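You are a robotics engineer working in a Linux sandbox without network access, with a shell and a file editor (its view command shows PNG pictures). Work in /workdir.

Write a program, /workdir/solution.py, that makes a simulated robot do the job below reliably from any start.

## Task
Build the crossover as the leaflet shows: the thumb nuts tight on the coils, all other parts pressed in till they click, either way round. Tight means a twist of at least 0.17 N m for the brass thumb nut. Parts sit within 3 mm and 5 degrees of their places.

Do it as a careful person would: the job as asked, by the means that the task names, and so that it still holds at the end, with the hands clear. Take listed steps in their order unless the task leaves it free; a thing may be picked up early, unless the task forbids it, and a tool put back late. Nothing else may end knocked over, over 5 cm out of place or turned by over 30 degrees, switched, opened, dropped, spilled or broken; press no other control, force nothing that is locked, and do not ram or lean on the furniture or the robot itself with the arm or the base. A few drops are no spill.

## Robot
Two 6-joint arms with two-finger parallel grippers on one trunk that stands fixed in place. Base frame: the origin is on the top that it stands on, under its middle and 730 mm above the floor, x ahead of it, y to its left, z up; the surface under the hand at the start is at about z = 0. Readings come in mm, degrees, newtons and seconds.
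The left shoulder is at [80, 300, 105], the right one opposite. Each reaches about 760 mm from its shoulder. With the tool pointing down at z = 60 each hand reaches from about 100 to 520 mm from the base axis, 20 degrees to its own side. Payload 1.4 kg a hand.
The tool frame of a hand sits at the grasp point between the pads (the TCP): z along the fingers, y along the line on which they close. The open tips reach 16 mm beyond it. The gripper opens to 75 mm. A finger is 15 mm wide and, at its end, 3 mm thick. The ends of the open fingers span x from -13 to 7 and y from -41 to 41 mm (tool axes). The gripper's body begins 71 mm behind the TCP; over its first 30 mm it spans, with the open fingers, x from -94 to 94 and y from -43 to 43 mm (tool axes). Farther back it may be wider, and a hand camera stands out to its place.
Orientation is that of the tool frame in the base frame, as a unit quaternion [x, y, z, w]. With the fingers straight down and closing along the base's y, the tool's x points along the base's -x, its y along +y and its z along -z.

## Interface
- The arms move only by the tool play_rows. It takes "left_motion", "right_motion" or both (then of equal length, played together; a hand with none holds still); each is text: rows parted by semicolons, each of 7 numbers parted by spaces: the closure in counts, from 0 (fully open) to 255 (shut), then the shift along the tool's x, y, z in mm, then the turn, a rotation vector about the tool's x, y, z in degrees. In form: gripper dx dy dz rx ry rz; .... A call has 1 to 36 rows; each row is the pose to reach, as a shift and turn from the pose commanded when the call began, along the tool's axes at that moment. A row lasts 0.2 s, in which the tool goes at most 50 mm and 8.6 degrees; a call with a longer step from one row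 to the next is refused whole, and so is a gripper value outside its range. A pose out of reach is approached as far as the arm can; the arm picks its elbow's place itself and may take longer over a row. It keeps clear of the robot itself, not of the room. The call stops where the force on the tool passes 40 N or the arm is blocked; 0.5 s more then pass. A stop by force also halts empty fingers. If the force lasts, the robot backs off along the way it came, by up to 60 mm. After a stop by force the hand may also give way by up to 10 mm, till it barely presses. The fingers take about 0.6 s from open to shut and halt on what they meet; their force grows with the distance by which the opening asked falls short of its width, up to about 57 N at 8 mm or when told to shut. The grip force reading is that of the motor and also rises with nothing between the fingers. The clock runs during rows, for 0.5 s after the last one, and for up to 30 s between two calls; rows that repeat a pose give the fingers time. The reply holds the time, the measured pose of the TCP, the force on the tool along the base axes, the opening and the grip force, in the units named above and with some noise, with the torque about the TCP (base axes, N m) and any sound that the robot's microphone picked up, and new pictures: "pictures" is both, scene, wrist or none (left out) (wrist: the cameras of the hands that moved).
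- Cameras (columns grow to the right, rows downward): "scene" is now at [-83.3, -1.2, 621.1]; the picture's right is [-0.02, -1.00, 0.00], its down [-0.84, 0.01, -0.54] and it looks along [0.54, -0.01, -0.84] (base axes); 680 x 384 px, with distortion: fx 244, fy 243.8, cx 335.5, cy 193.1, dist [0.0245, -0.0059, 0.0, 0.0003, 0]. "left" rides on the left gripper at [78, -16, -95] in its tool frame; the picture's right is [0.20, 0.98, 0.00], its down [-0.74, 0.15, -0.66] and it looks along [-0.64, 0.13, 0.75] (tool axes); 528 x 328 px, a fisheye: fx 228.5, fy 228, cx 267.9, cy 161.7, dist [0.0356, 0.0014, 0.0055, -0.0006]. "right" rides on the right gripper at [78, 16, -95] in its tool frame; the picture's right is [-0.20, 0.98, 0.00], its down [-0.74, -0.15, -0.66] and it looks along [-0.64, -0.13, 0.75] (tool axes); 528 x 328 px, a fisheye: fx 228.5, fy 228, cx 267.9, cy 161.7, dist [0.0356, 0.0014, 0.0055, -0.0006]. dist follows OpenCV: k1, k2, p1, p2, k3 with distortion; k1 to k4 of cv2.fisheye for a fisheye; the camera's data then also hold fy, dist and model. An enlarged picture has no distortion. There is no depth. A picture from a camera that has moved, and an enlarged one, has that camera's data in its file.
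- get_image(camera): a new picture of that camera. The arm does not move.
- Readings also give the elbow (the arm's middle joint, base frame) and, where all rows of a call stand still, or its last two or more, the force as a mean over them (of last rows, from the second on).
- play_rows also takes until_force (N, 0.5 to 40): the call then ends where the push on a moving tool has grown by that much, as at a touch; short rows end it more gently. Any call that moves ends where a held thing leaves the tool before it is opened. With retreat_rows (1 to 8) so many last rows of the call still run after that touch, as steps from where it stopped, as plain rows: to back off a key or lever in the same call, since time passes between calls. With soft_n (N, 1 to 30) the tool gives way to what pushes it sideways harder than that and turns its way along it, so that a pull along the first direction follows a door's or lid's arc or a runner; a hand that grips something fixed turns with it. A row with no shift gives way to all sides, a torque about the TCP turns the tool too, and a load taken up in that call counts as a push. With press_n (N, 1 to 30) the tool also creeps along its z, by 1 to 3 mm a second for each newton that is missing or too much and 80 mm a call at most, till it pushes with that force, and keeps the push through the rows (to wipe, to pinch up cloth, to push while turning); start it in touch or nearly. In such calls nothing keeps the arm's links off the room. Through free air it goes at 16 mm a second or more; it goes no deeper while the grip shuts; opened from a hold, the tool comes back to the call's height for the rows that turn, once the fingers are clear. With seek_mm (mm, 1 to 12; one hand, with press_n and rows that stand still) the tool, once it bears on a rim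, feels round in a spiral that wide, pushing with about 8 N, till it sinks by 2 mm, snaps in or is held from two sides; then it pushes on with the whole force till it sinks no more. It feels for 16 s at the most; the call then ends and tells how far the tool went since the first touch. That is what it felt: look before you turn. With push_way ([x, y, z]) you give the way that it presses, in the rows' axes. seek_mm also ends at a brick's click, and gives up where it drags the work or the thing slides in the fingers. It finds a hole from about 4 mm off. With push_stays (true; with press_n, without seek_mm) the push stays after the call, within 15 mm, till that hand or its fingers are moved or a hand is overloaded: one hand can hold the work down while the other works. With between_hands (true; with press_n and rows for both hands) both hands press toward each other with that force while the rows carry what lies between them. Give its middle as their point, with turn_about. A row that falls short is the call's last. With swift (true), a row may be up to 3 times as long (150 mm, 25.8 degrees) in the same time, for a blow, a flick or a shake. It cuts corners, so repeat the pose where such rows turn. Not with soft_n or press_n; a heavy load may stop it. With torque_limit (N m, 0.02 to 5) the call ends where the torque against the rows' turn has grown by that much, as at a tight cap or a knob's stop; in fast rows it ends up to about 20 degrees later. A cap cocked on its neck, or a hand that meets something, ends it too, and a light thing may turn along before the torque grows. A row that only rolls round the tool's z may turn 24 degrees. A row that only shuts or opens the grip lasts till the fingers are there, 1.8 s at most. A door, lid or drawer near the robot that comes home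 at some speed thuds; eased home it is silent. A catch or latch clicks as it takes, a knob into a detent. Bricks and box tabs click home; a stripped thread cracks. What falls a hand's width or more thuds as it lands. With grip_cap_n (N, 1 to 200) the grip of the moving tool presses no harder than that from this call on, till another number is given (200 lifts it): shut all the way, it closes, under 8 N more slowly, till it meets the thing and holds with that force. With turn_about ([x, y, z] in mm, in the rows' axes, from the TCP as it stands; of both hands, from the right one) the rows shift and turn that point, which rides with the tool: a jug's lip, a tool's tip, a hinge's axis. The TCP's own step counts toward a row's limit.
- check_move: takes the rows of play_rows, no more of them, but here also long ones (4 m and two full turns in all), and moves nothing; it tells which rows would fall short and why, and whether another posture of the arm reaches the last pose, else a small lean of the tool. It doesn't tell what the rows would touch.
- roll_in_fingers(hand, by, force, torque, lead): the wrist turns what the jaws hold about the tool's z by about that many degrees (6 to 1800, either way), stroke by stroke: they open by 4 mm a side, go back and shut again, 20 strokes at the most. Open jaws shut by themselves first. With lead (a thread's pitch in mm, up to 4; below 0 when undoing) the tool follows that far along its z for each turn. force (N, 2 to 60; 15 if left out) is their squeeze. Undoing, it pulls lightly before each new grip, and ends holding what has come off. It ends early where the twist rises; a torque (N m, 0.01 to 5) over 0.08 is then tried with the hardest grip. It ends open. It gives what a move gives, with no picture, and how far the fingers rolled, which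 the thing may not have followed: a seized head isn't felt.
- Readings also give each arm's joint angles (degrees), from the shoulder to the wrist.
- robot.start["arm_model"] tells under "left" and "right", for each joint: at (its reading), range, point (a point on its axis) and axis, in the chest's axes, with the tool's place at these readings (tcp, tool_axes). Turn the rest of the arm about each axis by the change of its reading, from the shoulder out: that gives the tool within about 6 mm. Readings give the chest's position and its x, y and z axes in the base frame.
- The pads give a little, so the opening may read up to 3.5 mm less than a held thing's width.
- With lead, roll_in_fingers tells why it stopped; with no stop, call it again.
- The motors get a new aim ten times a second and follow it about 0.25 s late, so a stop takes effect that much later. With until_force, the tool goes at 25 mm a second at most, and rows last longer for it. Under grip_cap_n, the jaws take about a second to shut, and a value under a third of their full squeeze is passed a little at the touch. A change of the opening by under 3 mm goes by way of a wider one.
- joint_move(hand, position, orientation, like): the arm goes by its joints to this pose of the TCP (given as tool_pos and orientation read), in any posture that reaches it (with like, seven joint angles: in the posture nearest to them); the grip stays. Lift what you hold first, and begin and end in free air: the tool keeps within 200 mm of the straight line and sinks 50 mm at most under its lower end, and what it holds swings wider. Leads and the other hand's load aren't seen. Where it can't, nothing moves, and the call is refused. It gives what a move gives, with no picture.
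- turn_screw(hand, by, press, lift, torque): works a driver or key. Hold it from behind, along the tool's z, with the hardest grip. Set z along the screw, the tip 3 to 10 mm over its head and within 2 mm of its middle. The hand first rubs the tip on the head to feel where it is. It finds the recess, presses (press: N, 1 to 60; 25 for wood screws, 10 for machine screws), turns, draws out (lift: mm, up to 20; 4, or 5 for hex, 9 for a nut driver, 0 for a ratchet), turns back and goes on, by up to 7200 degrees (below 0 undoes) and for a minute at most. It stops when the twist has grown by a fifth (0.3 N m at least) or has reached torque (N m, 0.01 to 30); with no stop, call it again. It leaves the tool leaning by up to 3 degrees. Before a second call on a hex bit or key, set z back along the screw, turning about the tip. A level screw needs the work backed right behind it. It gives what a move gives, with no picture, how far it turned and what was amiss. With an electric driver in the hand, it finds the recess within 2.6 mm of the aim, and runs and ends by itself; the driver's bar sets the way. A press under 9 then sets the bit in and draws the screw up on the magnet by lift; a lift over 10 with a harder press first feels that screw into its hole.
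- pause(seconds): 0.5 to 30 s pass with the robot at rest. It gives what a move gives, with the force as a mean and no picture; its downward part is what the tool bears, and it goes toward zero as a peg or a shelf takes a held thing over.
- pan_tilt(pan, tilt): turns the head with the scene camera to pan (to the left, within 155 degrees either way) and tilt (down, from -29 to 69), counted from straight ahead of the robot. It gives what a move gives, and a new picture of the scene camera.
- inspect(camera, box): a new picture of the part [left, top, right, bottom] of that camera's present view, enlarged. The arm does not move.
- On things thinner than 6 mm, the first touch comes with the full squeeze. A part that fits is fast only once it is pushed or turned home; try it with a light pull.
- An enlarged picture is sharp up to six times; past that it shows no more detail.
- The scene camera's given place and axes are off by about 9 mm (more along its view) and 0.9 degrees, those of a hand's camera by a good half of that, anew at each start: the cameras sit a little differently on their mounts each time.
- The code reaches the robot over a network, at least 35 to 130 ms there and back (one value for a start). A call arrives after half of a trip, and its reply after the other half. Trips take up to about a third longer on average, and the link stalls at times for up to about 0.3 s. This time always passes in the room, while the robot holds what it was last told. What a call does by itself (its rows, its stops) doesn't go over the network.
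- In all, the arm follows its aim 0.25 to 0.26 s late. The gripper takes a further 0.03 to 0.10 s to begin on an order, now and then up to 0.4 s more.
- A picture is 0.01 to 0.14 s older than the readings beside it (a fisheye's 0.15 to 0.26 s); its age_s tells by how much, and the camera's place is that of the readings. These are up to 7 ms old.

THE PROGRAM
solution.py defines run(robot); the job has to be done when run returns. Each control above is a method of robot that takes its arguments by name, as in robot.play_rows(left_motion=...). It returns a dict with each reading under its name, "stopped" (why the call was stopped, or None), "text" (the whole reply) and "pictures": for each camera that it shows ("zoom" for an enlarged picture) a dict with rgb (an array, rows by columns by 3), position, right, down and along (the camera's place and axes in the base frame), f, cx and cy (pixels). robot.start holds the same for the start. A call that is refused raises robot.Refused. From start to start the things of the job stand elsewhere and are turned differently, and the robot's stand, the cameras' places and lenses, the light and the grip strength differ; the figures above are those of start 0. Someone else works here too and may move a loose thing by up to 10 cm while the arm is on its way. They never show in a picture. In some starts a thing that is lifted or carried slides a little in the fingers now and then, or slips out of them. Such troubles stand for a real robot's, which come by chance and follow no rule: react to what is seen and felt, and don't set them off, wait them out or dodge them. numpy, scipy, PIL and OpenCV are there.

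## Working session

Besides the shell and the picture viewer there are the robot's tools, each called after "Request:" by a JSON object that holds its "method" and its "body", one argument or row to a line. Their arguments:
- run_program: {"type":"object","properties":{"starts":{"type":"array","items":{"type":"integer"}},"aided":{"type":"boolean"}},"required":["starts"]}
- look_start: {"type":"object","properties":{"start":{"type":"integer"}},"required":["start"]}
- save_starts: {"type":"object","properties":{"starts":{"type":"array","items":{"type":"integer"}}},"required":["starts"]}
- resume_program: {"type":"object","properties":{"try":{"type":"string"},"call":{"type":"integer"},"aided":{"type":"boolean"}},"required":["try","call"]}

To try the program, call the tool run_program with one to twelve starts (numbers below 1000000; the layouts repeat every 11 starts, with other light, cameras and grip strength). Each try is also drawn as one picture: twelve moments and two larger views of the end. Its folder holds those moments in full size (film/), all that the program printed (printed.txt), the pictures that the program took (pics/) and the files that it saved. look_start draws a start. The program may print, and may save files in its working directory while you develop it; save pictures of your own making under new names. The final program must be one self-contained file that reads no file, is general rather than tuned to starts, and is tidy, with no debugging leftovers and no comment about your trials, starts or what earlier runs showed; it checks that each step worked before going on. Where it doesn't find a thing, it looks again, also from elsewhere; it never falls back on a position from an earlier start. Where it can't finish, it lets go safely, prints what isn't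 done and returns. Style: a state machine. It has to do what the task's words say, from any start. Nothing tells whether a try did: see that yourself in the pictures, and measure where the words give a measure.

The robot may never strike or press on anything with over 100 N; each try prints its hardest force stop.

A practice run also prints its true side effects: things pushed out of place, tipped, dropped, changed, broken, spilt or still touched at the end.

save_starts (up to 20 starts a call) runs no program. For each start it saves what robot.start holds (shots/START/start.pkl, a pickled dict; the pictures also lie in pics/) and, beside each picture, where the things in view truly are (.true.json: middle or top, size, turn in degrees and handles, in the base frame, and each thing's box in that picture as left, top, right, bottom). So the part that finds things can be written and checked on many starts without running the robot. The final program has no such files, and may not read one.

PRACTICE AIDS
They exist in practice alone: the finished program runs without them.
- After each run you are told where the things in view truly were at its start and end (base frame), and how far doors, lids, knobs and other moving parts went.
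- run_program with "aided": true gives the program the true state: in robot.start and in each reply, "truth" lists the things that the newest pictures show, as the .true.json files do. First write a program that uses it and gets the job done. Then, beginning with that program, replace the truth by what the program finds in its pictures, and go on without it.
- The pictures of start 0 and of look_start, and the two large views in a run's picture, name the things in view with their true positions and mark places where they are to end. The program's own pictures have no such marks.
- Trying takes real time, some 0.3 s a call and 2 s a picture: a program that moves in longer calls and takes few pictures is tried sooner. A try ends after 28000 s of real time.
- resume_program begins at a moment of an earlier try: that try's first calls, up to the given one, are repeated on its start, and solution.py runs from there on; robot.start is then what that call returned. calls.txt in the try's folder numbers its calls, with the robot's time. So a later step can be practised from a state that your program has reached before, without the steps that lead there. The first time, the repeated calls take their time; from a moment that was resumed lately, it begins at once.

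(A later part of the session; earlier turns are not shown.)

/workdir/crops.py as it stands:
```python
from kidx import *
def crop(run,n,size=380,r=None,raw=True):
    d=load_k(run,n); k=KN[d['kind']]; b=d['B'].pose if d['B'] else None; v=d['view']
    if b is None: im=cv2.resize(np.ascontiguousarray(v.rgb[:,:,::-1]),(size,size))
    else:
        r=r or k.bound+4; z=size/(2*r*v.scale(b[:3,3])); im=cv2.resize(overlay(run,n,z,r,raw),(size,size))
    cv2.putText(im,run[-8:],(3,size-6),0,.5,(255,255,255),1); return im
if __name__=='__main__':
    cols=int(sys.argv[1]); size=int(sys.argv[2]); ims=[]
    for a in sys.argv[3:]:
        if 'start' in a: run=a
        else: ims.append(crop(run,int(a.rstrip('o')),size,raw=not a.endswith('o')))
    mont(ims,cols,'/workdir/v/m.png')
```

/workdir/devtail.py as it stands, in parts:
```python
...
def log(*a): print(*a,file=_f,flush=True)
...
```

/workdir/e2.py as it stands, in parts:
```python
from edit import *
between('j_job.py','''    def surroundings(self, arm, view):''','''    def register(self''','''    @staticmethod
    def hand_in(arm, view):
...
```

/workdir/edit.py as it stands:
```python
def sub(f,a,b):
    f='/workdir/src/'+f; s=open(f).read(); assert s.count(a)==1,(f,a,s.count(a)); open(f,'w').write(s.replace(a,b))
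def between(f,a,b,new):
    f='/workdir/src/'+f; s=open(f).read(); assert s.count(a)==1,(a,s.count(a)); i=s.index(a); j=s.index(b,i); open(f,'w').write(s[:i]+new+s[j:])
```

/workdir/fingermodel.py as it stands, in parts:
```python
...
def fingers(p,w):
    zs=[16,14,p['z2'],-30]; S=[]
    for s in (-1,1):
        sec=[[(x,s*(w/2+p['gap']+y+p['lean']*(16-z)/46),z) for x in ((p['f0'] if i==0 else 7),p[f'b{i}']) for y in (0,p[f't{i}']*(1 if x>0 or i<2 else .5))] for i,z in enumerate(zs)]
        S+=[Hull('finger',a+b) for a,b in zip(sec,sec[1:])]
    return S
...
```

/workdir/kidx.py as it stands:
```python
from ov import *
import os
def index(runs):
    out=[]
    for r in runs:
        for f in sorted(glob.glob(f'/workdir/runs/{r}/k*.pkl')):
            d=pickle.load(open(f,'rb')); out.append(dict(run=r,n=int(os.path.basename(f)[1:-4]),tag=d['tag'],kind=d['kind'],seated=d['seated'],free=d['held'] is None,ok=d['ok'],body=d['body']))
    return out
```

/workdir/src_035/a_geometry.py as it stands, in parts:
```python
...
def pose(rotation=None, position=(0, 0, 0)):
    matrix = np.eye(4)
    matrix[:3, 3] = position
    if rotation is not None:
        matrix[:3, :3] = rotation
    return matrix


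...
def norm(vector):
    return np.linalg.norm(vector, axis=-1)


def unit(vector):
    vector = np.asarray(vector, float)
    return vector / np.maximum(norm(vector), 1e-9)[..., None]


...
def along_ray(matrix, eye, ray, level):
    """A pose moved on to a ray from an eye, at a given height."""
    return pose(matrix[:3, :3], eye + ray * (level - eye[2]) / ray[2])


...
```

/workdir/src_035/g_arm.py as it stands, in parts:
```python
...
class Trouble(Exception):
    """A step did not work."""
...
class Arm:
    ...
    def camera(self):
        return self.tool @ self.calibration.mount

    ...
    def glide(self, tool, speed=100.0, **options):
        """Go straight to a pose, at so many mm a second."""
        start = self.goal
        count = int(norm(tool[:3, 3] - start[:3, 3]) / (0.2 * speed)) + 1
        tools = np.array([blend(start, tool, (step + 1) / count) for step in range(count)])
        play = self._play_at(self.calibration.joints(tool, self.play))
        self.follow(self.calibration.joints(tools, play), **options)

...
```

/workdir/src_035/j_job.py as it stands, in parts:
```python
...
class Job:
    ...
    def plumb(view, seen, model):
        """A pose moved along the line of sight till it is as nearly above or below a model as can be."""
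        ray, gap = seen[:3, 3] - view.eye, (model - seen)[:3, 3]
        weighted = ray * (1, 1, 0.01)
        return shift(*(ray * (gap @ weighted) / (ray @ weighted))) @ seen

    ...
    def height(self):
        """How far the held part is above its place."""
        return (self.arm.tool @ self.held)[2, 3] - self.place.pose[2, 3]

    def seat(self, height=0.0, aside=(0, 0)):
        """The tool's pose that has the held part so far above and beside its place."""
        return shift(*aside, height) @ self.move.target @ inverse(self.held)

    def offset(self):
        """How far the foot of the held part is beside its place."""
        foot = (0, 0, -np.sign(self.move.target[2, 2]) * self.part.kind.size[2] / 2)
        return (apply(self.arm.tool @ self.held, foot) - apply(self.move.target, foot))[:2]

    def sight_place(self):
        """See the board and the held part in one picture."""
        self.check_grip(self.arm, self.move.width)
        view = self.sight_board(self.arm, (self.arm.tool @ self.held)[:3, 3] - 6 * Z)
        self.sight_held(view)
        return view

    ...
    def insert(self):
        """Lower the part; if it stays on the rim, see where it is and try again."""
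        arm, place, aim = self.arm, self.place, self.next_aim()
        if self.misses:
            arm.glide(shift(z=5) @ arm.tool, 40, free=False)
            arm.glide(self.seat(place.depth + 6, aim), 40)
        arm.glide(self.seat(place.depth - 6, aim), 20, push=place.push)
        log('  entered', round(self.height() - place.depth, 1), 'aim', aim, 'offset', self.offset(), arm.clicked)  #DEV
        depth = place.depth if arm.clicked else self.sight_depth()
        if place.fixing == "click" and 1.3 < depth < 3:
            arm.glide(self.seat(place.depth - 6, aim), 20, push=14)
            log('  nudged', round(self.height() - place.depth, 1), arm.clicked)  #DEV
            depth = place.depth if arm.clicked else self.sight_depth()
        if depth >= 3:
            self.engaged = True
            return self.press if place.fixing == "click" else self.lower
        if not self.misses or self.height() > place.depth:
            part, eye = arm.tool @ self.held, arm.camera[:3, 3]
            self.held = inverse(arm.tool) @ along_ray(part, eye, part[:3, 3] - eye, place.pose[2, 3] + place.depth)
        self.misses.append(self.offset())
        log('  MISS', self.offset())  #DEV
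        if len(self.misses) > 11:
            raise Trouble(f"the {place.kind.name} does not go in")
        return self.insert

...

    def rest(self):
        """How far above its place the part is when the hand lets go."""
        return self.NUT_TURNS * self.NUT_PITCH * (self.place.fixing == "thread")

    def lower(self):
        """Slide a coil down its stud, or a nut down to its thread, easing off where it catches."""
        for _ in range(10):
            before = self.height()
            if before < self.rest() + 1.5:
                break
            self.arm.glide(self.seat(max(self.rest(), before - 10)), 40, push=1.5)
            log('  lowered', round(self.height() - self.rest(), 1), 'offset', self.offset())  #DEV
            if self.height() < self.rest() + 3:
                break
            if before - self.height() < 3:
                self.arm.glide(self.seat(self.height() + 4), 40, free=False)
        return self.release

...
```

```bash
cd /workdir && cat > summ.py <<'EOF'
import sys,re,glob
for run in sys.argv[1:]:
  for d in sorted(glob.glob(f'/workdir/runs/{run}_start*')):
    L=open(d+'/log.txt').read().splitlines()
    tw=[]; last=None
    for l in L:
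        if l.strip().startswith('snug'): last=l.split()[2]
        if 'nut above' in l and last: tw.append((last,l.split()[2])); last=None
    heard=[l.strip() for l in L if l.strip().startswith('!') and 'snap' not in l and 'torque' not in l.lower()]
    reg=[float(l.split()[1]) for l in L if l.strip().startswith('register')]
    near=[max(float(x) for x in re.findall(r"'([0-9.]+)/",l)) for l in L if l.strip().startswith('near')]
    down=[max(abs(float(x)) for x in re.findall(r"-?[0-9.]+",l)) for l in L if l.strip().startswith('down')]
    ver=[tuple(map(float,l.split()[-2:])) for l in L if l.strip().startswith('verify')]
    print(d.split('/')[-1],'twist',tw,'snaps',sum('snap' in l for l in L),'misses',sum('MISS' in l for l in L),'slid',sum('SLID' in l for l in L),'turned',sum('TURNED' in l for l in L),'regrasp',sum(l.startswith('[set_down') for l in L))
    print('    reg',sorted(reg)[:4],'near',sorted(near)[:4],'down',sorted(down)[-3:],'verify',ver and (min(v[0] for v in ver),max(v[1] for v in ver)),'heard',heard[:8],[l for l in L if 'TROUBLE' in l], L[-3][:40])
EOF
python summ.py 035; grep -n -B22 -A22 "TROUBLE" runs/035_start200/log.txt | sed -e 's/  */ /g' | cut -c1-170
```

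```text
372- held [ 0.05 -0.1 1.04] [ 0.04 -0.01 -0. ]
373- offset [ 1.3 -0.13] height 17.1
374-[insert] t=569 real=1094 call=289
375- entered -1.7 aim [0. 0.] offset [0.5 0.09] False
376- register 0.88 1297 [ 0.39 0.54 1.09 -0.06 -0.12 0.02] #87
377- near ['0.63/15', '0.65/16', '0.68/19'] moved [-0.17 0.09 0.25] turned [-0.26 -6.35 -0.16] #88
378- held [ 0.04 -0.03 0.14] [ 0.03 -0.01 0. ]
379- depth 6.4 0.5 offset [0.99 0.58]
380-[lower] t=572 real=1101 call=291
381- lowered 4.5 offset [1.04 0.71]
382- lowered 4.9 offset [2.24 0.12]
383- lowered 4.8 offset [2. 0.18]
384- lowered 4.7 offset [1.44 1.28]
385- lowered 4.8 offset [0.91 0.22]
386- lowered 5.0 offset [1.66 0.24]
387- lowered 5.0 offset [1.77 0.22]
388- lowered 5.2 offset [1.63 0.48]
389- lowered 4.5 offset [1.79 0.67]
390- lowered 4.7 offset [1.33 1.38]
391-[release] t=592 real=1126 call=306
392- register 0.85 1149 [-0.62 -0.8 -0.05 -0.09 0.11 0.05] #89
393- near ['0.12/-50', '0.14/-42', '0.16/-40'] moved [-0.49 -0.78 -0.71] turned [2.02 2.24 0.85] SLID #90
394:TROUBLE the thumb nut does not show where it should
395-[recover] t=593 real=1131 call=308
396-[survey] t=596 real=1132 call=309
397- travel left share 0 spare 42.4
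398- overview 0.78 [ 5.62 1.37 -6.65 0.17 0.43 0.02]
399- found 10 of 10 [('yellow capacitor', [129.0, -181.0, 11.0]), ('blue capacitor', [-28.0, -269.0, 9.0]), ('red capacitor', [75.0, -192.0, 6.0]), ('black capacitor', [-
400-[calibrate] t=603 real=1158 call=318
401-[choose] t=603 real=1158 call=318
402- plan thumb nut [ 72. -40. 9. 180. -0. 0.] right 25 40.0 [ 65. -44. 19. 8. -29. 29.] cost 27.5 False [-126. -210. 3. -60. 104. 80.]
403-[look] t=603 real=1166 call=318
404- travel right share 0 spare 21.7 #92
405- size cue thumb nut [-0.18 -0.07 0.16]
406- seen 0.89 0.42 [0.05 1.1 0.2 ] tilt 180.0
407- plan thumb nut [ 72. -39. 9. -180. 0. 0.] right 25 40.0 [ 65. -43. 19. 8. -29. 29.] cost 27.6 False [-126. -210. 3. -60. 104. 80.]
408-[grasp] t=629 real=1202 call=320
409- down [ 0.03 -0.36 -1.03]
410- near ['0.86/20', '0.86/20', '0.83/19'] moved [ 0.37 0.38 -0.55] turned [-0.19 -0.19 0.11] #93
411- held [-0.22 0.23 0.07] [ 0.03 -0.01 0. ]
412-[set_down] t=649 real=1226 call=326
413- travel right share 0.08 spare 5.5
414- near ['0.78/37', '0.78/37', '0.80/38'] moved [-0.05 0.07 0.11] turned [-0.29 0.33 0.17] #94
415- held [ 0.06 0.05 -0.18] [ 0.01 -0.01 -0.03]
416-[choose] t=660 real=1243 call=332Traceback (most recent call last):
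  File "/workdir/summ.py", line 13, in <module>
    ver=[tuple(map(float,l.split()[-2:])) for l in L if l.strip().startswith('verify')]
         ~~~~~^^^^^^^^^^^^^^^^^^^^^^^^^^^
ValueError: could not convert string to float: '#180'
```

```bash
cd /workdir && export OMP_NUM_THREADS=1 && sed -i 's/ver=\[tuple(map(float,l.split()\[-2:\]))/ver=[tuple(map(float,l.split("#")[0].split()[-2:]))/' summ.py && python summ.py 035; sed -n 345,373p runs/035_start200/log.txt | sed -e 's/  */ /g' | cut -c1-170; python crops.py 4 400 035_start200 80 80o 82 82o 86 86o 88 88o
```

```text
035_start200 twist [('0.35', '-0.4'), ('0.4', '0.8'), ('0.33', '-0.2')] snaps 9 misses 3 slid 1 turned 1 regrasp 4
    reg [0.57, 0.59, 0.69, 0.7] near [0.16, 0.59, 0.59, 0.6] down [1.25, 1.3, 2.41] verify (0.74, 2.4) heard [] ['TROUBLE the thumb nut does not show where it should']   verify yellow capacitor 0.84 2.4  #180
035_start201 twist [('0.34', '0.5'), ('0.49', '1.4'), ('0.43', '-0.3')] snaps 9 misses 2 slid 1 turned 0 regrasp 0
    reg [0.54, 0.56, 0.57, 0.59] near [0.45, 0.46, 0.51, 0.52] down [1.27, 1.28, 1.94] verify (0.72, 2.8) heard [] []   verify yellow capacitor 0.83 2.8  #160
035_start202 twist [('0.35', '-0.1'), ('0.36', '0.6'), ('0.45', '-0.4')] snaps 9 misses 7 slid 0 turned 1 regrasp 2
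    reg [0.56, 0.56, 0.63, 0.63] near [0.43, 0.53, 0.53, 0.53] down [0.95, 1.11, 1.15] verify (0.71, 3.0) heard [] []   verify yellow capacitor 0.86 3.0  #170
035_start203 twist [('0.41', '0.4'), ('0.46', '0.3'), ('0.56', '0.0')] snaps 9 misses 3 slid 0 turned 1 regrasp 1
    reg [0.51, 0.52, 0.63, 0.68] near [0.53, 0.55, 0.55, 0.6] down [0.8, 0.86, 1.76] verify (0.74, 2.6) heard [] []   verify yellow capacitor 0.87 2.6  #161
 snug 4 0.3
 snug 5 0.4
 register 0.86 1310 [-0.2 -0.55 0.03 -0.41 -0.08 -0.03] #79
 near ['0.59/12', '0.59/12', '0.59/12'] moved [0.93 0.08 1. ] turned [ 0.13 -0.38 -0.01] #80
 nut above 0.8
[done] t=548 real=1063 call=277
[choose] t=548 real=1063 call=277
 plan thumb nut [-116. 361. -2. 0. -0. 0.] left 25 40.0 [-115. 356. 16. 15. 19. -74.] cost 3.6 True [ 40. -60. 32. 0. 0. 0.]
[look] t=548 real=1063 call=277
 travel left share 0.08 spare 2.0 #81
 size cue thumb nut [ 0.19 -0.17 -1.73]
 seen 0.95 0.98 [-0.76 -0.27 -0.89] tilt 0.0
 plan thumb nut [-117. 361. -2. -0. -0. -0.] left 25 40.0 [-116. 355. 16. 15. 19. -74.] cost 4.0 True [ 40. -60. 32. 0. 0. 0.]
[grasp] t=554 real=1072 call=279
 down [-0.43 0.38 -0.4 ]
 near ['0.79/24', '0.77/22', '0.89/32'] moved [-0.51 0.41 0.8 ] turned [-0.72 -6. -0.43] #82
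 held [0.3 0.1 0.04] [-0.04 -0.04 0. ]
[carry] t=562 real=1081 call=284
 facing 0.49668319737871514
 travel left share 0.08 spare 2.0
[align] t=565 real=1084 call=285
 register 0.9 1480 [-1.91 -0.97 -0.03 -0.25 -0.08 -0.01] #83
 near ['0.76/31', '0.76/31', '0.80/33'] moved [ 0.77 -0.14 -0.69] turned [ -0.18 -12.38 -0.09] #84
 held [ 0.08 0. -1.06] [-0.02 0.03 -0. ]
 offset [ 1.21 -1.82] height 21.6
 register 0.89 1380 [ 0.61 0.12 0.21 -0.03 0. 0.06] #85
 near ['0.72/24', '0.72/24', '0.69/24'] moved [ 0.45 0.1 -1.05] turned [1.28 0.46 0.51] #86
 held [ 0.05 -0.1 1.04] [ 0.04 -0.01 -0. ]
 offset [ 1.3 -0.13] height 17.1
```

View /workdir/v/m.png

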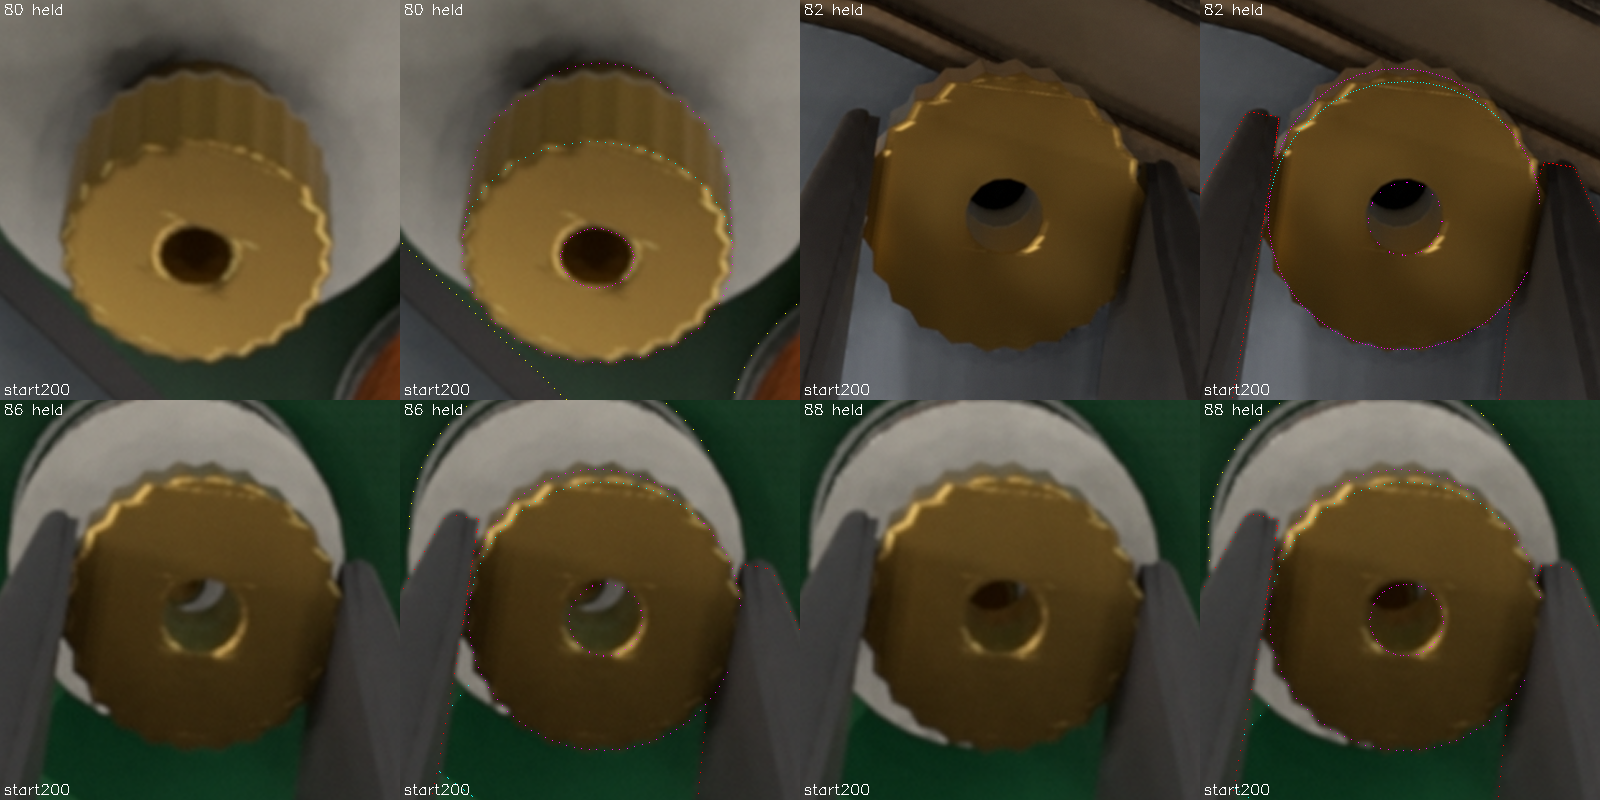

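```bash
cd /workdir && python - <<'EOF'
import glob,re,numpy as np
res=[]
for f in sorted(glob.glob('runs/03[0-9]_start*/log.txt')):
    L=open(f).read().splitlines(); kind=None; cur=None
    for l in L:
        s=l.split()
        if s and s[0]=='plan': kind=s[1]+' '+s[2][:4]
        if s and s[0]=='depth': dep=(s[1],s[2])
        if l.startswith('[lower]'): cur=[]; d0=dep
        elif s and s[0]=='lowered': cur.append(float(s[1]))
        elif l.startswith('[release]') and cur is not None: res.append((f[5:17],kind,d0,cur)); cur=None
nuts=[r for r in res if 'nut' in r[1]]; coils=[r for r in res if 'coil' in r[1]]
print(len(nuts),[(r[2],r[3]) for r in nuts])
print([(r[2],r[3]) for r in coils if len(r[3])>4 or r[3][-1]>2.5])
EOF
grep -n "STUD_END\b.*=" src/c_things.py; sed -n '/MISS/,+0p' runs/035_start202/log.txt | head; grep -n "MISS\|plan \|entered\|depth" runs/035_start202/log.txt | sed -e 's/  */ /g' | cut -c1-130 | grep -B4 -A3 MISS | head -70
```

```text
33 [(('5.3', '6.4'), []), (('4.6', '5.9'), []), (('5.2', '6.2'), []), (('4.9', '5.0'), []), (('4.8', '5.0'), []), (('5.6', '5.3'), []), (('5.0', '5.6'), []), (('3.9', '5.2'), []), (('5.3', '5.7'), []), (('4.7', '4.8'), []), (('5.4', '4.9'), []), (('4.4', '6.0'), []), (('4.8', '5.4'), []), (('5.8', '5.4'), []), (('5.0', '5.4'), []), (('5.0', '4.8'), []), (('5.1', '5.3'), []), (('5.0', '4.5'), []), (('5.9', '5.8'), []), (('4.4', '3.0'), [2.9]), (('4.8', '5.1'), []), (('3.7', '4.0'), []), (('6.4', '0.5'), [4.5, 4.9, 4.8, 4.7, 4.8, 5.0, 5.0, 5.2, 4.5, 4.7]), (('4.0', '4.7'), []), (('4.4', '3.9'), []), (('4.2', '4.1'), []), (('5.8', '6.3'), []), (('5.2', '5.3'), []), (('5.3', '5.7'), []), (('4.3', '3.7'), []), (('4.9', '5.4'), []), (('6.3', '6.3'), []), (('4.1', '4.9'), [])]
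[(('8.0', '7.1'), [29.5, 29.2, 29.9, 29.4, 30.1, 29.3, 26.7, 13.8, 0.6]), (('11.0', '11.2'), [16.9, 2.7]), (('9.7', '10.3'), [25.1, 25.2, 25.1, 23.5, 11.4, -1.0]), (('8.2', '7.7'), [23.7, 23.2, 23.9, 23.3, 23.9, 23.3, 17.6, 6.4, -1.3]), (('7.5', '7.3'), [30.3, 30.2, 27.3, 15.3, 4.7, 0.7])]
51:STUD_END, RING_HEIGHT, WALL_HEIGHT = 11.0, 8.0, 6.0
  MISS [ 0.45 -1.74]
  MISS [-0.2  -0.35]
  MISS [-0.11 -0.22]
  MISS [-0.15 -0.21]
  MISS [-0.14 -0.24]
  MISS [-0.13 -0.2 ]
  MISS [0.36 7.91]
278: plan thumb nut [-31. 366. -2. 0. -0. 0.] left 25 40.0 [-29. 359. 19. 15. 19. -74.] cost 5.3 True [40. 8. 36. 0. 0. 0.]
283: plan thumb nut [130. -44. -3. 0. -0. 0.] left 25 40.0 [ 127. -45. 12. 20. 5. -149.] cost 1.5 True [40. 8. 36. 0. 0. 0.]
301: entered 0.2 aim [0. 0.] offset [ 0.99 -0.29] False
305: depth -2.8 -1.3 offset [ 0.66 -1.33]
306: MISS [ 0.45 -1.74]
308: entered -5.8 aim [0. 0.25] offset [-0.58 -0.85] False
312: depth 5.3 5.7 offset [-0.21 -0.29]
349: plan thumb nut [-31. 366. -2. 0. -0. 0.] left 25 40.0 [-29. 359. 19. 15. 19. -74.] cost 5.3 True [ 40. -60. 32. 0. 0. 0.]
--
553: plan fuse [ 124. -103. -0. -0. -0. 41.] right 10 25.0 [ 120. -105. 15. 5. -14. 40.] cost 2.4 True [ 48. -112. 11. 0. 0. 90.]
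559: plan fuse [ 122. -100. 0. 0. 0. 40.] right 10 25.0 [ 119. -103. 16. 5. -14. 40.] cost 2.6 True [ 48. -112. 11. 0. 0. 90.]
577: entered -2.9 aim [0. 0.] offset [-0.51 0.71] False
581: depth 1.1 0.5 offset [-0.14 0.19]
582: MISS [-0.2 -0.35]
584: entered -1.2 aim [0. 0.5] offset [-0.77 0.44] False
588: depth 1.3 1.0 offset [-0.11 -0.22]
589: MISS [-0.11 -0.22]
591: entered -0.0 aim [0.25 1. ] offset [-0.24 0.39] False
595: depth 1.3 1.0 offset [-0.15 -0.21]
596: MISS [-0.15 -0.21]
598: entered -1.1 aim [0.25 1.25] offset [0.1 0.08] False
602: depth 1.2 0.9 offset [-0.14 -0.24]
603: MISS [-0.14 -0.24]
605: entered -0.1 aim [0.25 1.25] offset [-0.65 -0.16] False
609: depth 0.5 0.2 offset [-0.13 -0.2 ]
610: MISS [-0.13 -0.2 ]
612: entered 3.2 aim [0.25 1.5 ] offset [0.41 3.71] False
616: depth -7.2 -3.7 offset [-0.09 4.02]
617: MISS [0.36 7.91]
619: entered -4.2 aim [0.25 1.5 ] offset [0.05 2.68] False
623: depth 0.9 4.3 offset [0.25 3.6 ]
633: plan black capacitor [ 139. -149. 4. -0. -0. -0.] right 21.0 36.0 [ 138. -148. 17. -9. 4. 135.] cost 1.3 True [-37. -36. 15. 
```

```bash
cd /workdir && export OMP_NUM_THREADS=1 && sed -n 560,632p runs/035_start202/log.txt | grep -v "^\[" | sed -e 's/  */ /g' | cut -c1-130
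```

```text
 down [ 0.46 -0.05 0.31]
 near ['0.81/27', '0.81/27', '0.80/26'] moved [ 0.38 0.24 -0.11] turned [-0.05 -0.54 0.23] #118
 held [-0.47 -0.09 0.02] [ 0.02 -0.01 -0.01]
 facing 0.39760198234184313
 travel right share 0 spare 2.0
 register 0.81 1386 [-0.39 -1.68 -0.62 -0.1 0.03 -0.12] #119
 near ['0.78/25', '0.78/25', '0.77/25'] moved [ 0.89 0.04 -1.87] turned [-0.16 -2.28 0.33] #120
 held [ 0.11 -0.01 0.42] [ 0.01 0.02 -0.03]
 offset [-0.04 -3.03] height 18.1
 register 0.81 1404 [-0.86 1.14 0.55 0.07 -0.24 0.07] #121
 near ['0.78/28', '0.78/28', '0.77/29'] moved [ 1.22 0.15 -1.84] turned [-0.02 -2.92 0.38] #122
 held [ 0.03 -0. 0.03] [ 0.01 0.01 -0.03]
 offset [-0.92 0.39] height 14.0
 entered -2.9 aim [0. 0.] offset [-0.51 0.71] False
 register 0.81 1235 [ 0.25 -1.35 2.09 0.16 -0.14 -0.3 ] #123
 near ['0.77/26', '0.77/26', '0.77/29'] moved [ 1.48 0.23 -2.25] turned [ 0.12 -3.91 0.34] TURNED #124
 held [0.02 0. 0.38] [ 3.91 -0.04 -0.35]
 depth 1.1 0.5 offset [-0.14 0.19]
 MISS [-0.2 -0.35]
 entered -1.2 aim [0. 0.5] offset [-0.77 0.44] False
 register 0.82 1239 [ 0.56 -0.6 0.37 -0.11 -0.12 -0.06] #125
 near ['0.78/30', '0.78/30', '0.79/29'] moved [ 0.44 0.01 -0.43] turned [-0.09 1.55 -0.01] #126
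 held [ 0.05 -0.01 -0.17] [-0.01 0. 0.01]
 depth 1.3 1.0 offset [-0.11 -0.22]
 MISS [-0.11 -0.22]
 entered -0.0 aim [0.25 1. ] offset [-0.24 0.39] False
 register 0.81 1193 [ 0.09 -0.54 -0.9 -0.11 -0.02 0.1 ] #127
 near ['0.78/25', '0.78/25', '0.76/23'] moved [ 0.57 0.09 -0.72] turned [0.13 2.07 0.23] #128
 held [-0. -0. -0.1] [-0.01 -0. -0. ]
 depth 1.3 1.0 offset [-0.15 -0.21]
 MISS [-0.15 -0.21]
 entered -1.1 aim [0.25 1.25] offset [0.1 0.08] False
 register 0.81 1207 [-0.21 -0.26 0.1 -0.12 0.06 -0.06] #129
 near ['0.76/26', '0.76/26', '0.76/24'] moved [ 0.51 0.09 -0.91] turned [0.09 0.9 0.08] #130
 held [-0.01 0. 0.12] [ 0. -0.01 0. ]
 depth 1.2 0.9 offset [-0.14 -0.24]
 MISS [-0.14 -0.24]
 entered -0.1 aim [0.25 1.25] offset [-0.65 -0.16] False
 register 0.81 1217 [ 0.52 -0.07 -0.21 0.07 0.01 -0.11] #131
 near ['0.78/30', '0.78/30', '0.77/29'] moved [ 0.58 0.09 -0.92] turned [ 0.14 -0.24 -0.03] #132
 held [0. 0. 0.05] [ 0. -0.01 0. ]
 depth 0.5 0.2 offset [-0.13 -0.2 ]
 MISS [-0.13 -0.2 ]
 entered 3.2 aim [0.25 1.5 ] offset [0.41 3.71] False
 register 0.81 1344 [-0.45 0.23 0.03 0.13 -0.03 0.26] #133
 near ['0.76/26', '0.76/26', '0.78/30'] moved [ 1.68 0.31 -3.12] turned [ 0.4 -1.53 -0.34] #134
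 held [-0.05 0.01 0.49] [ 0.01 -0.04 0.02]
 depth -7.2 -3.7 offset [-0.09 4.02]
 MISS [0.36 7.91]
 entered -4.2 aim [0.25 1.5 ] offset [0.05 2.68] False
 register 0.81 1130 [-0. 0.92 0.61 0.03 -0.26 -0.04] #135
 near ['0.78/27', '0.78/27', '0.60/7'] moved [ 3.18 0.39 -3.82] turned [ 0.52 -38.56 -0.67] #136
 held [ 0.08 -0.02 -0.69] [-0.01 0. 0.01]
 depth 0.9 4.3 offset [0.25 3.6 ]
 ! {'heard': 'snap'}
 pressed -2.4 offset [-0.35 3.12] True
 thumb 12 [-1.09 -1.22 0.09] True
```

```bash
cd /workdir && python - <<'EOF'
import glob,re,numpy as np
for f in sorted(glob.glob('runs/03[1-9]_start*/log.txt')):
    L=open(f).read().splitlines(); kind=None; cur=[]
    for l in L:
        s=l.replace('[',' ').replace(']',' ').split()
        if not s: continue
        if s[0]=='plan': kind=s[1]+' '+s[2][:4]
        if s[0]=='entered': cur.append('E'+('+' if s[-1]=='True' else ''))
        if s[0]=='depth': cur.append(f'{float(s[1]):.1f}/{float(s[2]):.1f}@{float(s[4]):.1f},{float(s[5]):.1f}')
        if s[0]=='nudged': cur.append('N'+('+' if s[-1]=='True' else ''))
        if s[0]=='pressed': cur.append('P'+('+' if s[-1]=='True' else ''))
        if 'TURNED' in s and cur: cur.append('T')
        if s[0]=='MISS': cur.append('M')
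        if s[0] in('release','recover') and cur:
            if ('M' in cur or any(c[0]=='N' for c in cur)) and 'coil' not in kind and 'nut' not in kind: print(f[5:17].strip('/'),kind[:12],' '.join(cur))
            cur=[]
EOF
```

```text
031_start23 fuse 161. E 2.0/2.6@0.9,0.8 N+
031_start34 fuse 161. E 2.9/1.7@-1.1,1.2 N+
031_start45 fuse 161. E 2.0/2.2@0.3,-0.3 N 4.5/4.3@-0.1,0.8 P P
032_start155 fuse 160. E 2.0/0.4@-1.4,-0.1 M E+
032_start155 yellow capa E 3.5/2.4@-0.6,-0.6 N+
032_start29 blue capa E 2.5/2.7@0.0,-0.2 N+
032_start30 terminal blo E 2.5/0.1@-1.8,0.6 N 3.1/0.3@-2.1,0.8 M E+
032_start30 fuse -37. E 2.1/2.1@0.0,0.0 N+
033_start39 resistor -17 E -1.2/-1.1@0.3,0.3 M E -0.1/-0.0@0.3,0.2 M E+
033_start39 terminal blo E -0.7/0.5@1.0,0.8 M E+
033_start39 fuse -160 E -5.8/-4.0@1.1,1.9 M E 1.8/3.9@0.4,2.1 P+
033_start39 blue capa E 1.6/2.0@0.2,0.9 N+
033_start39 blue capa E 4.2/1.6@-1.4,-1.4 N+
033_start44 fuse -162 E 1.7/1.1@-0.2,-0.3 N+
033_start44 blue capa E 2.0/2.7@0.7,1.0 N+
035_start200 fuse 114. E -2.2/-1.6@1.4,-0.9 M E 2.2/2.5@0.1,-0.5 N+
035_start200 blue capa E 2.4/2.9@-0.1,-0.6 N+
035_start200 yellow capa E 2.7/3.1@0.1,0.3 N+
035_start201 resistor 18. E -2.5/-0.4@1.4,-1.0 M E+
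035_start201 terminal blo E -1.3/-0.7@0.2,-1.5 M E+
035_start201 blue capa E 2.5/2.7@0.0,0.3 N+
035_start202 fuse 122. E T 1.1/0.5@-0.1,0.2 M E 1.3/1.0@-0.1,-0.2 M E 1.3/1.0@-0.1,-0.2 M E 1.2/0.9@-0.1,-0.2 M E 0.5/0.2@-0.1,-0.2 M E -7.2/-3.7@-0.1,4.0 M E 0.9/4.3@0.2,3.6 P+
035_start203 fuse 90. E T 1.3/0.8@-0.3,0.2 M E+
```

```bash
cd /workdir && export OMP_NUM_THREADS=1 && cat > e4.py <<'EOF'
from edit import *
between('j_job.py','''        if place.fixing == "click" and 1.3 < depth < 3:''','''    def rest(self):''','''        in_mouth = depth > 1.3 or (depth > -0.5 and norm(self.offset()) < 0.6)
        if place.fixing == "click" and depth < 3 and in_mouth:
            arm.glide(self.seat(place.depth - 6, aim), 20, push=14)
            log('  nudged', round(self.height() - place.depth, 1), arm.clicked)  #DEV
            depth = place.depth if arm.clicked else self.sight_depth()
        if depth < 3:
            return self.missed
        self.engaged = True
        return self.press if place.fixing == "click" else self.lower

    def missed(self):
        """Note where the part has stayed on the rim, which also tells its height in the fingers."""
        arm, place = self.arm, self.place
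        if not self.misses or self.height() > place.depth:
            part, eye = arm.tool @ self.held, arm.camera[:3, 3]
            self.held = inverse(arm.tool) @ along_ray(part, eye, part[:3, 3] - eye, place.pose[2, 3] + place.depth)
        self.misses.append(self.offset())
        self.engaged = False
        log('  MISS', self.offset())  #DEV
        if len(self.misses) > 11:
            raise Trouble(f"the {place.kind.name} does not go in")
        return self.insert

    def sight_depth(self):
        """How far the part has gone in: by the hand's height and, till the rim has been felt, by a slanting view."""
        view, place = self.sight_place(), self.place
        sighted = (self.plumb(view, self.arm.tool @ self.held, place.pose) - place.pose)[2, 3]
        trust = 0 if self.misses else min(1 - unit(place.pose[:3, 3] - view.eye)[2] ** 2, 0.5)
        log('  depth', round(place.depth - sighted, 1), round(place.depth - self.height(), 1), 'offset', self.offset(), round(trust, 2))  #DEV
        return place.depth - trust * sighted - (1 - trust) * self.height()

''')
sub('j_job.py','''            if self.height() < self.rest() + 3:
                break
''','''            if self.height() > self.place.depth - 2:
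                return self.missed
            if self.height() < self.rest() + 3:
                break
''')
EOF
python e4.py; sed -n '/def insert/,/def press/p' src/j_job.py; python build.py cfg.py; rm -rf src_036; cp -r src src_036
```

```text
    def insert(self):
        """Lower the part; if it stays on the rim, see where it is and try again."""
        arm, place, aim = self.arm, self.place, self.next_aim()
        if self.misses:
            arm.glide(shift(z=5) @ arm.tool, 40, free=False)
            arm.glide(self.seat(place.depth + 6, aim), 40)
        arm.glide(self.seat(place.depth - 6, aim), 20, push=place.push)
        log('  entered', round(self.height() - place.depth, 1), 'aim', aim, 'offset', self.offset(), arm.clicked)  #DEV
        depth = place.depth if arm.clicked else self.sight_depth()
        in_mouth = depth > 1.3 or (depth > -0.5 and norm(self.offset()) < 0.6)
        if place.fixing == "click" and depth < 3 and in_mouth:
            arm.glide(self.seat(place.depth - 6, aim), 20, push=14)
            log('  nudged', round(self.height() - place.depth, 1), arm.clicked)  #DEV
            depth = place.depth if arm.clicked else self.sight_depth()
        if depth < 3:
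            return self.missed
        self.engaged = True
        return self.press if place.fixing == "click" else self.lower

    def missed(self):
        """Note where the part has stayed on the rim, which also tells its height in the fingers."""
        arm, place = self.arm, self.place
        if not self.misses or self.height() > place.depth:
            part, eye = arm.tool @ self.held, arm.camera[:3, 3]
            self.held = inverse(arm.tool) @ along_ray(part, eye, part[:3, 3] - eye, place.pose[2, 3] + place.depth)
        self.misses.append(self.offset())
        self.engaged = False
        log('  MISS', self.offset())  #DEV
        if len(self.misses) > 11:
            raise Trouble(f"the {place.kind.name} does not go in")
        return self.insert

    def sight_depth(self):
        """How far the part has gone in: by the hand's height and, till the rim has been felt, by a slanting view."""
        view, place = self.sight_place(), self.place
        sighted = (self.plumb(view, self.arm.tool @ self.held, place.pose) - place.pose)[2, 3]
        trust = 0 if self.misses else min(1 - unit(place.pose[:3, 3] - view.eye)[2] ** 2, 0.5)
        log('  depth', round(place.depth - sighted, 1), round(place.depth - self.height(), 1), 'offset', self.offset(), round(trust, 2))  #DEV
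        return place.depth - trust * sighted - (1 - trust) * self.height()

    def rest(self):
        """How far above its place the part is when the hand lets go."""
        return self.NUT_TURNS * self.NUT_PITCH * (self.place.fixing == "thread")

    def lower(self):
        """Slide a coil down its stud, or a nut down to its thread, easing off where it catches."""
        for _ in range(10):
            before = self.height()
            if before < self.rest() + 1.5:
                break
            self.arm.glide(self.seat(max(self.rest(), before - 10)), 40, push=1.5)
            log('  lowered', round(self.height() - self.rest(), 1), 'offset', self.offset())  #DEV
            if self.height() > self.place.depth - 2:
                return self.missed
            if self.height() < self.rest() + 3:
                break
            if before - self.height() < 3:
                self.arm.glide(self.seat(self.height() + 4), 40, free=False)
        return self.release

    def press(self):
2443 lines
```

Request:
{"method": "run_program", "body": {
  "starts": [204,207,208,205]
}}

```text
start 204: the program ran to its end; ended at 1461 s after 774 calls; force stops 0; side effects: none; picture: runs/036_start204/film.png
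truly, at the start (base frame, mm): large copper coil middle [194.0, 241.0, 26.0], turned 16.0 degrees; medium copper coil middle [451.0, 395.0, 24.0], turned 25.0 degrees; small copper coil middle [486.0, 198.0, 22.0], turned 158.0 degrees; brass thumb nut middle [313.0, 384.0, 21.0], turned 18.0 degrees; brass thumb nut middle [242.0, 75.0, 21.0], turned 66.0 degrees; brass thumb nut middle [155.0, 87.0, 10.0], turned 27.0 degrees; ceramic resistor middle [547.0, -172.0, 9.0], turned 20.0 degrees; ceramic resistor middle [180.0, -15.0, 16.0], turned -101.0 degrees; green terminal block middle [296.0, -333.0, 8.0], turned 45.0 degrees; green terminal block middle [140.0, -219.0, 10.0], turned 134.0 degrees; orange blade fuse middle [197.0, -239.0, 22.0], turned -78.0 degrees; yellow can capacitor middle [443.0, -254.0, 34.0], turned -164.0 degrees; blue can capacitor middle [569.0, -263.0, 20.0], turned 127.0 degrees; red can capacitor middle [359.0, -187.0, 29.0], turned -54.0 degrees; black can capacitor middle [268.0, -247.0, 26.0], turned 43.0 degrees; circuit board middle [357.0, 65.0, 38.0], turned -90.0 degrees
truly, at the end (base frame, mm): large copper coil middle [398.0, 151.0, 37.0], turned 61.0 degrees; medium copper coil middle [397.0, 73.0, 35.0], turned -35.0 degrees; small copper coil middle [397.0, 6.0, 33.0], turned 128.0 degrees; brass thumb nut middle [398.0, 6.0, 53.0], turned -113.0 degrees; brass thumb nut middle [398.0, 74.0, 57.0], turned 94.0 degrees; brass thumb nut middle [398.0, 151.0, 61.0], turned 68.0 degrees; ceramic resistor middle [317.0, -39.0, 31.0], turned -91.0 degrees; ceramic resistor middle [318.0, -6.0, 31.0], turned 90.0 degrees; green terminal block middle [358.0, 205.0, 32.0], turned -91.0 degrees; green terminal block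 middle [357.0, -73.0, 32.0], turned -90.0 degrees; orange blade fuse middle [405.0, -46.0, 33.0], turned -90.0 degrees; yellow can capacitor middle [321.0, 161.0, 44.0], turned 91.0 degrees; blue can capacitor middle [321.0, 113.0, 42.0], turned -158.0 degrees; red can capacitor middle [321.0, 69.0, 40.0], turned -55.0 degrees; black can capacitor middle [321.0, 30.0, 37.0], turned 43.0 degrees; cable reeler crank middle [306.0, 680.0, 312.0], turned to 0.0 degrees (shut 0.0, open 360.0)
truly, parts that move: flight case left latch turns from 0 (shut) to 70 (open) degrees: 0 at the start, 0 to 0 on the way, 0 at the end; cable reeler crank turns from 0 (shut) to 360 (open) degrees: 0 at the start, 0 to 0 on the way, 0 at the end
Fitted: the large coil at (40, 85).
Fitted: the medium coil at (40, 8).
Fitted: the small coil at (40, -60).
Fitted: the thumb nut at (40, 85).
Fitted: the thumb nut at (40, 8).
Fitted: the thumb nut at (40, -60).
Fitted: the resistor at (-40, -72).
The resistor lies in its place but does not click, so it is taken to be upside down.
Fitted: the resistor at (-40, -105).
Fitted: the terminal block at (0, -139).
Fitted: the terminal block at (0, 139).
Fitted: the fuse at (48, -112).
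Fitted: the black capacitor at (-37, -36).
Fitted: the red capacitor at (-37, 3).
insert: the blue capacitor does not show where it should
Fitted: the blue capacitor at (-37, 47).
Fitted: the yellow capacitor at (-37, 95).

start 207: the program ran to its end; ended at 1243 s after 713 calls; force stops 0; side effects: none; picture: runs/036_start207/film.png
truly, at the start (base frame, mm): large copper coil middle [234.0, 324.0, 26.0], turned 175.0 degrees; medium copper coil middle [492.0, 287.0, 24.0], turned -170.0 degrees; small copper coil middle [218.0, 253.0, 22.0], turned -27.0 degrees; brass thumb nut middle [153.0, 148.0, 10.0], turned 145.0 degrees; brass thumb nut middle [389.0, 342.0, 21.0], turned -8.0 degrees; brass thumb nut middle [333.0, 368.0, 21.0], turned -116.0 degrees; ceramic resistor middle [491.0, 97.0, 20.0], turned -10.0 degrees; ceramic resistor middle [235.0, -26.0, 20.0], turned -164.0 degrees; green terminal block middle [518.0, -257.0, 21.0], turned 98.0 degrees; green terminal block middle [246.0, -260.0, 21.0], turned -15.0 degrees; orange blade fuse middle [481.0, -86.0, 22.0], turned -92.0 degrees; yellow can capacitor middle [480.0, -325.0, 23.0], turned 159.0 degrees; blue can capacitor middle [423.0, -177.0, 31.0], turned 40.0 degrees; red can capacitor middle [164.0, 25.0, 12.0], turned 1.0 degrees; black can capacitor middle [153.0, -260.0, 15.0], turned -137.0 degrees; circuit board middle [357.0, 65.0, 38.0], turned -90.0 degrees
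truly, at the end (base frame, mm): large copper coil middle [396.0, 150.0, 37.0], turned 101.0 degrees; medium copper coil middle [396.0, 73.0, 35.0], turned 160.0 degrees; small copper coil middle [396.0, 5.0, 33.0], turned 3.0 degrees; brass thumb nut middle [397.0, 150.0, 61.0], turned 163.0 degrees; brass thumb nut middle [397.0, 73.0, 57.0], turned -174.0 degrees; brass thumb nut middle [397.0, 5.0, 53.0], turned 109.0 degrees; ceramic resistor middle [317.0, -40.0, 31.0], turned -89.0 degrees; ceramic resistor middle [317.0, -7.0, 31.0], turned -90.0 degrees; green terminal block middle [357.0, 204.0, 32.0], turned 90.0 degrees; green terminal block middle [357.0, -74.0, 32.0], turned -90.0 degrees; orange blade fuse middle [405.0, -47.0, 33.0], turned -90.0 degrees; yellow can capacitor middle [320.0, 160.0, 45.0], turned 114.0 degrees; blue can capacitor middle [320.0, 112.0, 42.0], turned 55.0 degrees; red can capacitor middle [320.0, 68.0, 40.0], turned 105.0 degrees; black can capacitor middle [320.0, 28.0, 38.0], turned 179.0 degrees; cable reeler crank middle [306.0, 680.0, 312.0], turned to 0.0 degrees (shut 0.0, open 360.0)
truly, parts that move: flight case left latch turns from 0 (shut) to 70 (open) degrees: 0 at the start, 0 to 0 on the way, 0 at the end; cable reeler crank turns from 0 (shut) to 360 (open) degrees: 0 at the start, 0 to 0 on the way, 0 at the end
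Fitted: the large coil at (40, 85).
Fitted: the medium coil at (40, 8).
Fitted: the small coil at (40, -60).
Fitted: the thumb nut at (40, 85).
Fitted: the thumb nut at (40, 8).
Fitted: the thumb nut at (40, -60).
Fitted: the resistor at (-40, -72).
Fitted: the resistor at (-40, -105).
Fitted: the terminal block at (0, -139).
Fitted: the terminal block at (0, 139).
Fitted: the fuse at (48, -112).
Fitted: the black capacitor at (-37, -36).
Fitted: the red capacitor at (-37, 3).
Fitted: the blue capacitor at (-37, 47).
Fitted: the yellow capacitor at (-37, 95).

start 208: the program ran to its end; ended at 1312 s after 697 calls; force stops 0; side effects: none; picture: runs/036_start208/film.png
truly, at the start (base frame, mm): large copper coil middle [214.0, 365.0, 26.0], turned 75.0 degrees; medium copper coil middle [489.0, 343.0, 24.0], turned -114.0 degrees; small copper coil middle [500.0, 116.0, 22.0], turned 76.0 degrees; brass thumb nut middle [202.0, 120.0, 21.0], turned 22.0 degrees; brass thumb nut middle [221.0, 254.0, 21.0], turned -144.0 degrees; brass thumb nut middle [306.0, 299.0, 21.0], turned 117.0 degrees; ceramic resistor middle [144.0, -237.0, 9.0], turned -179.0 degrees; ceramic resistor middle [187.0, -53.0, 18.0], turned -90.0 degrees; green terminal block middle [161.0, 48.0, 10.0], turned -16.0 degrees; green terminal block middle [218.0, -334.0, 8.0], turned -162.0 degrees; orange blade fuse middle [153.0, -105.0, 11.0], turned -17.0 degrees; yellow can capacitor middle [325.0, -126.0, 34.0], turned 152.0 degrees; blue can capacitor middle [542.0, -215.0, 15.0], turned 89.0 degrees; red can capacitor middle [289.0, -336.0, 18.0], turned -157.0 degrees; black can capacitor middle [454.0, -299.0, 26.0], turned -35.0 degrees; circuit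 board middle [357.0, 65.0, 38.0], turned -90.0 degrees
truly, at the end (base frame, mm): large copper coil middle [397.0, 151.0, 37.0], turned 15.0 degrees; medium copper coil middle [397.0, 73.0, 35.0], turned 177.0 degrees; small copper coil middle [397.0, 6.0, 33.0], turned 63.0 degrees; brass thumb nut middle [398.0, 6.0, 53.0], turned 50.0 degrees; brass thumb nut middle [398.0, 151.0, 61.0], turned -145.0 degrees; brass thumb nut middle [398.0, 74.0, 57.0], turned 127.0 degrees; ceramic resistor middle [317.0, -6.0, 31.0], turned -90.0 degrees; ceramic resistor middle [317.0, -39.0, 31.0], turned -90.0 degrees; green terminal block middle [358.0, 205.0, 32.0], turned 90.0 degrees; green terminal block middle [357.0, -73.0, 32.0], turned 90.0 degrees; orange blade fuse middle [405.0, -46.0, 33.0], turned -90.0 degrees; yellow can capacitor middle [321.0, 161.0, 45.0], turned 137.0 degrees; blue can capacitor middle [321.0, 113.0, 42.0], turned -90.0 degrees; red can capacitor middle [321.0, 69.0, 40.0], turned 52.0 degrees; black can capacitor middle [321.0, 30.0, 37.0], turned 9.0 degrees; circuit board middle [358.0, 66.0, 38.0], turned -90.0 degrees
truly, parts that move: flight case left latch turns from 0 (shut) to 70 (open) degrees: 0 at the start, 0 to 0 on the way, 0 at the end; cable reeler crank turns from 0 (shut) to 360 (open) degrees: 0 at the start, 0 to 0 on the way, 0 at the end
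carry: the left arm was stopped: stopped in row 10 (left hand): the held thing left the tool; the commanded pose is now the measured one
Fitted: the large coil at (40, 85).
Fitted: the medium coil at (40, 8).
grasp: the left arm was stopped: stopped in row 4 (left hand): the held thing left the tool; the commanded pose is now the measured one
Fitted: the small coil at (40, -60).
Fitted: the thumb nut at (40, 85).
Fitted: the thumb nut at (40, 8).
Fitted: the thumb nut at (40, -60).
carry: the resistor can't be fitted the way it lies in the fingers
Fitted: the resistor at (-40, -105).
Fitted: the resistor at (-40, -72).
Fitted: the terminal block at (0, 139).
Fitted: the terminal block at (0, -139).
Fitted: the fuse at (48, -112).
Fitted: the black capacitor at (-37, -36).
Fitted: the red capacitor at (-37, 3).
Fitted: the blue capacitor at (-37, 47).
Fitted: the yellow capacitor at (-37, 95).

start 205: the program ran to its end; ended at 1242 s after 690 calls; force stops 0; side effects: none; picture: runs/036_start205/film.png
truly, at the start (base frame, mm): large copper coil middle [379.0, 412.0, 26.0], turned -30.0 degrees; medium copper coil middle [483.0, 133.0, 24.0], turned 78.0 degrees; small copper coil middle [492.0, 259.0, 22.0], turned -133.0 degrees; brass thumb nut middle [215.0, 146.0, 21.0], turned -9.0 degrees; brass thumb nut middle [567.0, 323.0, 10.0], turned 83.0 degrees; brass thumb nut middle [221.0, 336.0, 21.0], turned -22.0 degrees; ceramic resistor middle [481.0, -233.0, 20.0], turned 59.0 degrees; ceramic resistor middle [481.0, -172.0, 20.0], turned 31.0 degrees; green terminal block middle [163.0, 120.0, 10.0], turned 176.0 degrees; green terminal block middle [230.0, -7.0, 21.0], turned 86.0 degrees; orange blade fuse middle [174.0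, -194.0, 5.0], turned 143.0 degrees; yellow can capacitor middle [477.0, -65.0, 34.0], turned -53.0 degrees; blue can capacitor middle [393.0, -263.0, 31.0], turned -122.0 degrees; red can capacitor middle [550.0, -270.0, 18.0], turned -174.0 degrees; black can capacitor middle [158.0, -73.0, 15.0], turned 113.0 degrees; circuit board middle [357.0, 65.0, 38.0], turned -90.0 degrees
truly, at the end (base frame, mm): large copper coil middle [398.0, 150.0, 37.0], turned -90.0 degrees; medium copper coil middle [397.0, 74.0, 35.0], turned 78.0 degrees; small copper coil middle [397.0, 6.0, 33.0], turned -177.0 degrees; brass thumb nut middle [398.0, 74.0, 57.0], turned 6.0 degrees; brass thumb nut middle [398.0, 6.0, 53.0], turned -47.0 degrees; brass thumb nut middle [398.0, 151.0, 61.0], turned -50.0 degrees; ceramic resistor middle [318.0, -6.0, 31.0], turned 90.0 degrees; ceramic resistor middle [318.0, -39.0, 31.0], turned -90.0 degrees; green terminal block middle [358.0, 205.0, 32.0], turned -90.0 degrees; green terminal block middle [358.0, -73.0, 32.0], turned 90.0 degrees; orange blade fuse middle [406.0, -46.0, 33.0], turned 90.0 degrees; yellow can capacitor middle [321.0, 161.0, 45.0], turned 172.0 degrees; blue can capacitor middle [321.0, 113.0, 42.0], turned -92.0 degrees; red can capacitor middle [321.0, 69.0, 40.0], turned -131.0 degrees; black can capacitor middle [321.0, 30.0, 37.0], turned 83.0 degrees; circuit board middle [358.0, 66.0, 38.0], turned -90.0 degrees
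truly, parts that move: flight case left latch turns from 0 (shut) to 70 (open) degrees: 0 at the start, 0 to 0 on the way, 0 at the end; cable reeler crank turns from 0 (shut) to 360 (open) degrees: 0 at the start, 0 to 0 on the way, 0 at the end
Fitted: the large coil at (40, 85).
Fitted: the medium coil at (40, 8).
Fitted: the small coil at (40, -60).
Fitted: the thumb nut at (40, 85).
Fitted: the thumb nut at (40, 8).
grasp: the fingers are 0 mm apart on a part 25 mm wide
Fitted: the thumb nut at (40, -60).
Fitted: the resistor at (-40, -72).
Fitted: the resistor at (-40, -105).
Fitted: the terminal block at (0, -139).
Fitted: the terminal block at (0, 139).
Fitted: the fuse at (48, -112).
Fitted: the black capacitor at (-37, -36).
Fitted: the red capacitor at (-37, 3).
Fitted: the blue capacitor at (-37, 47).
Fitted: the yellow capacitor at (-37, 95).
```

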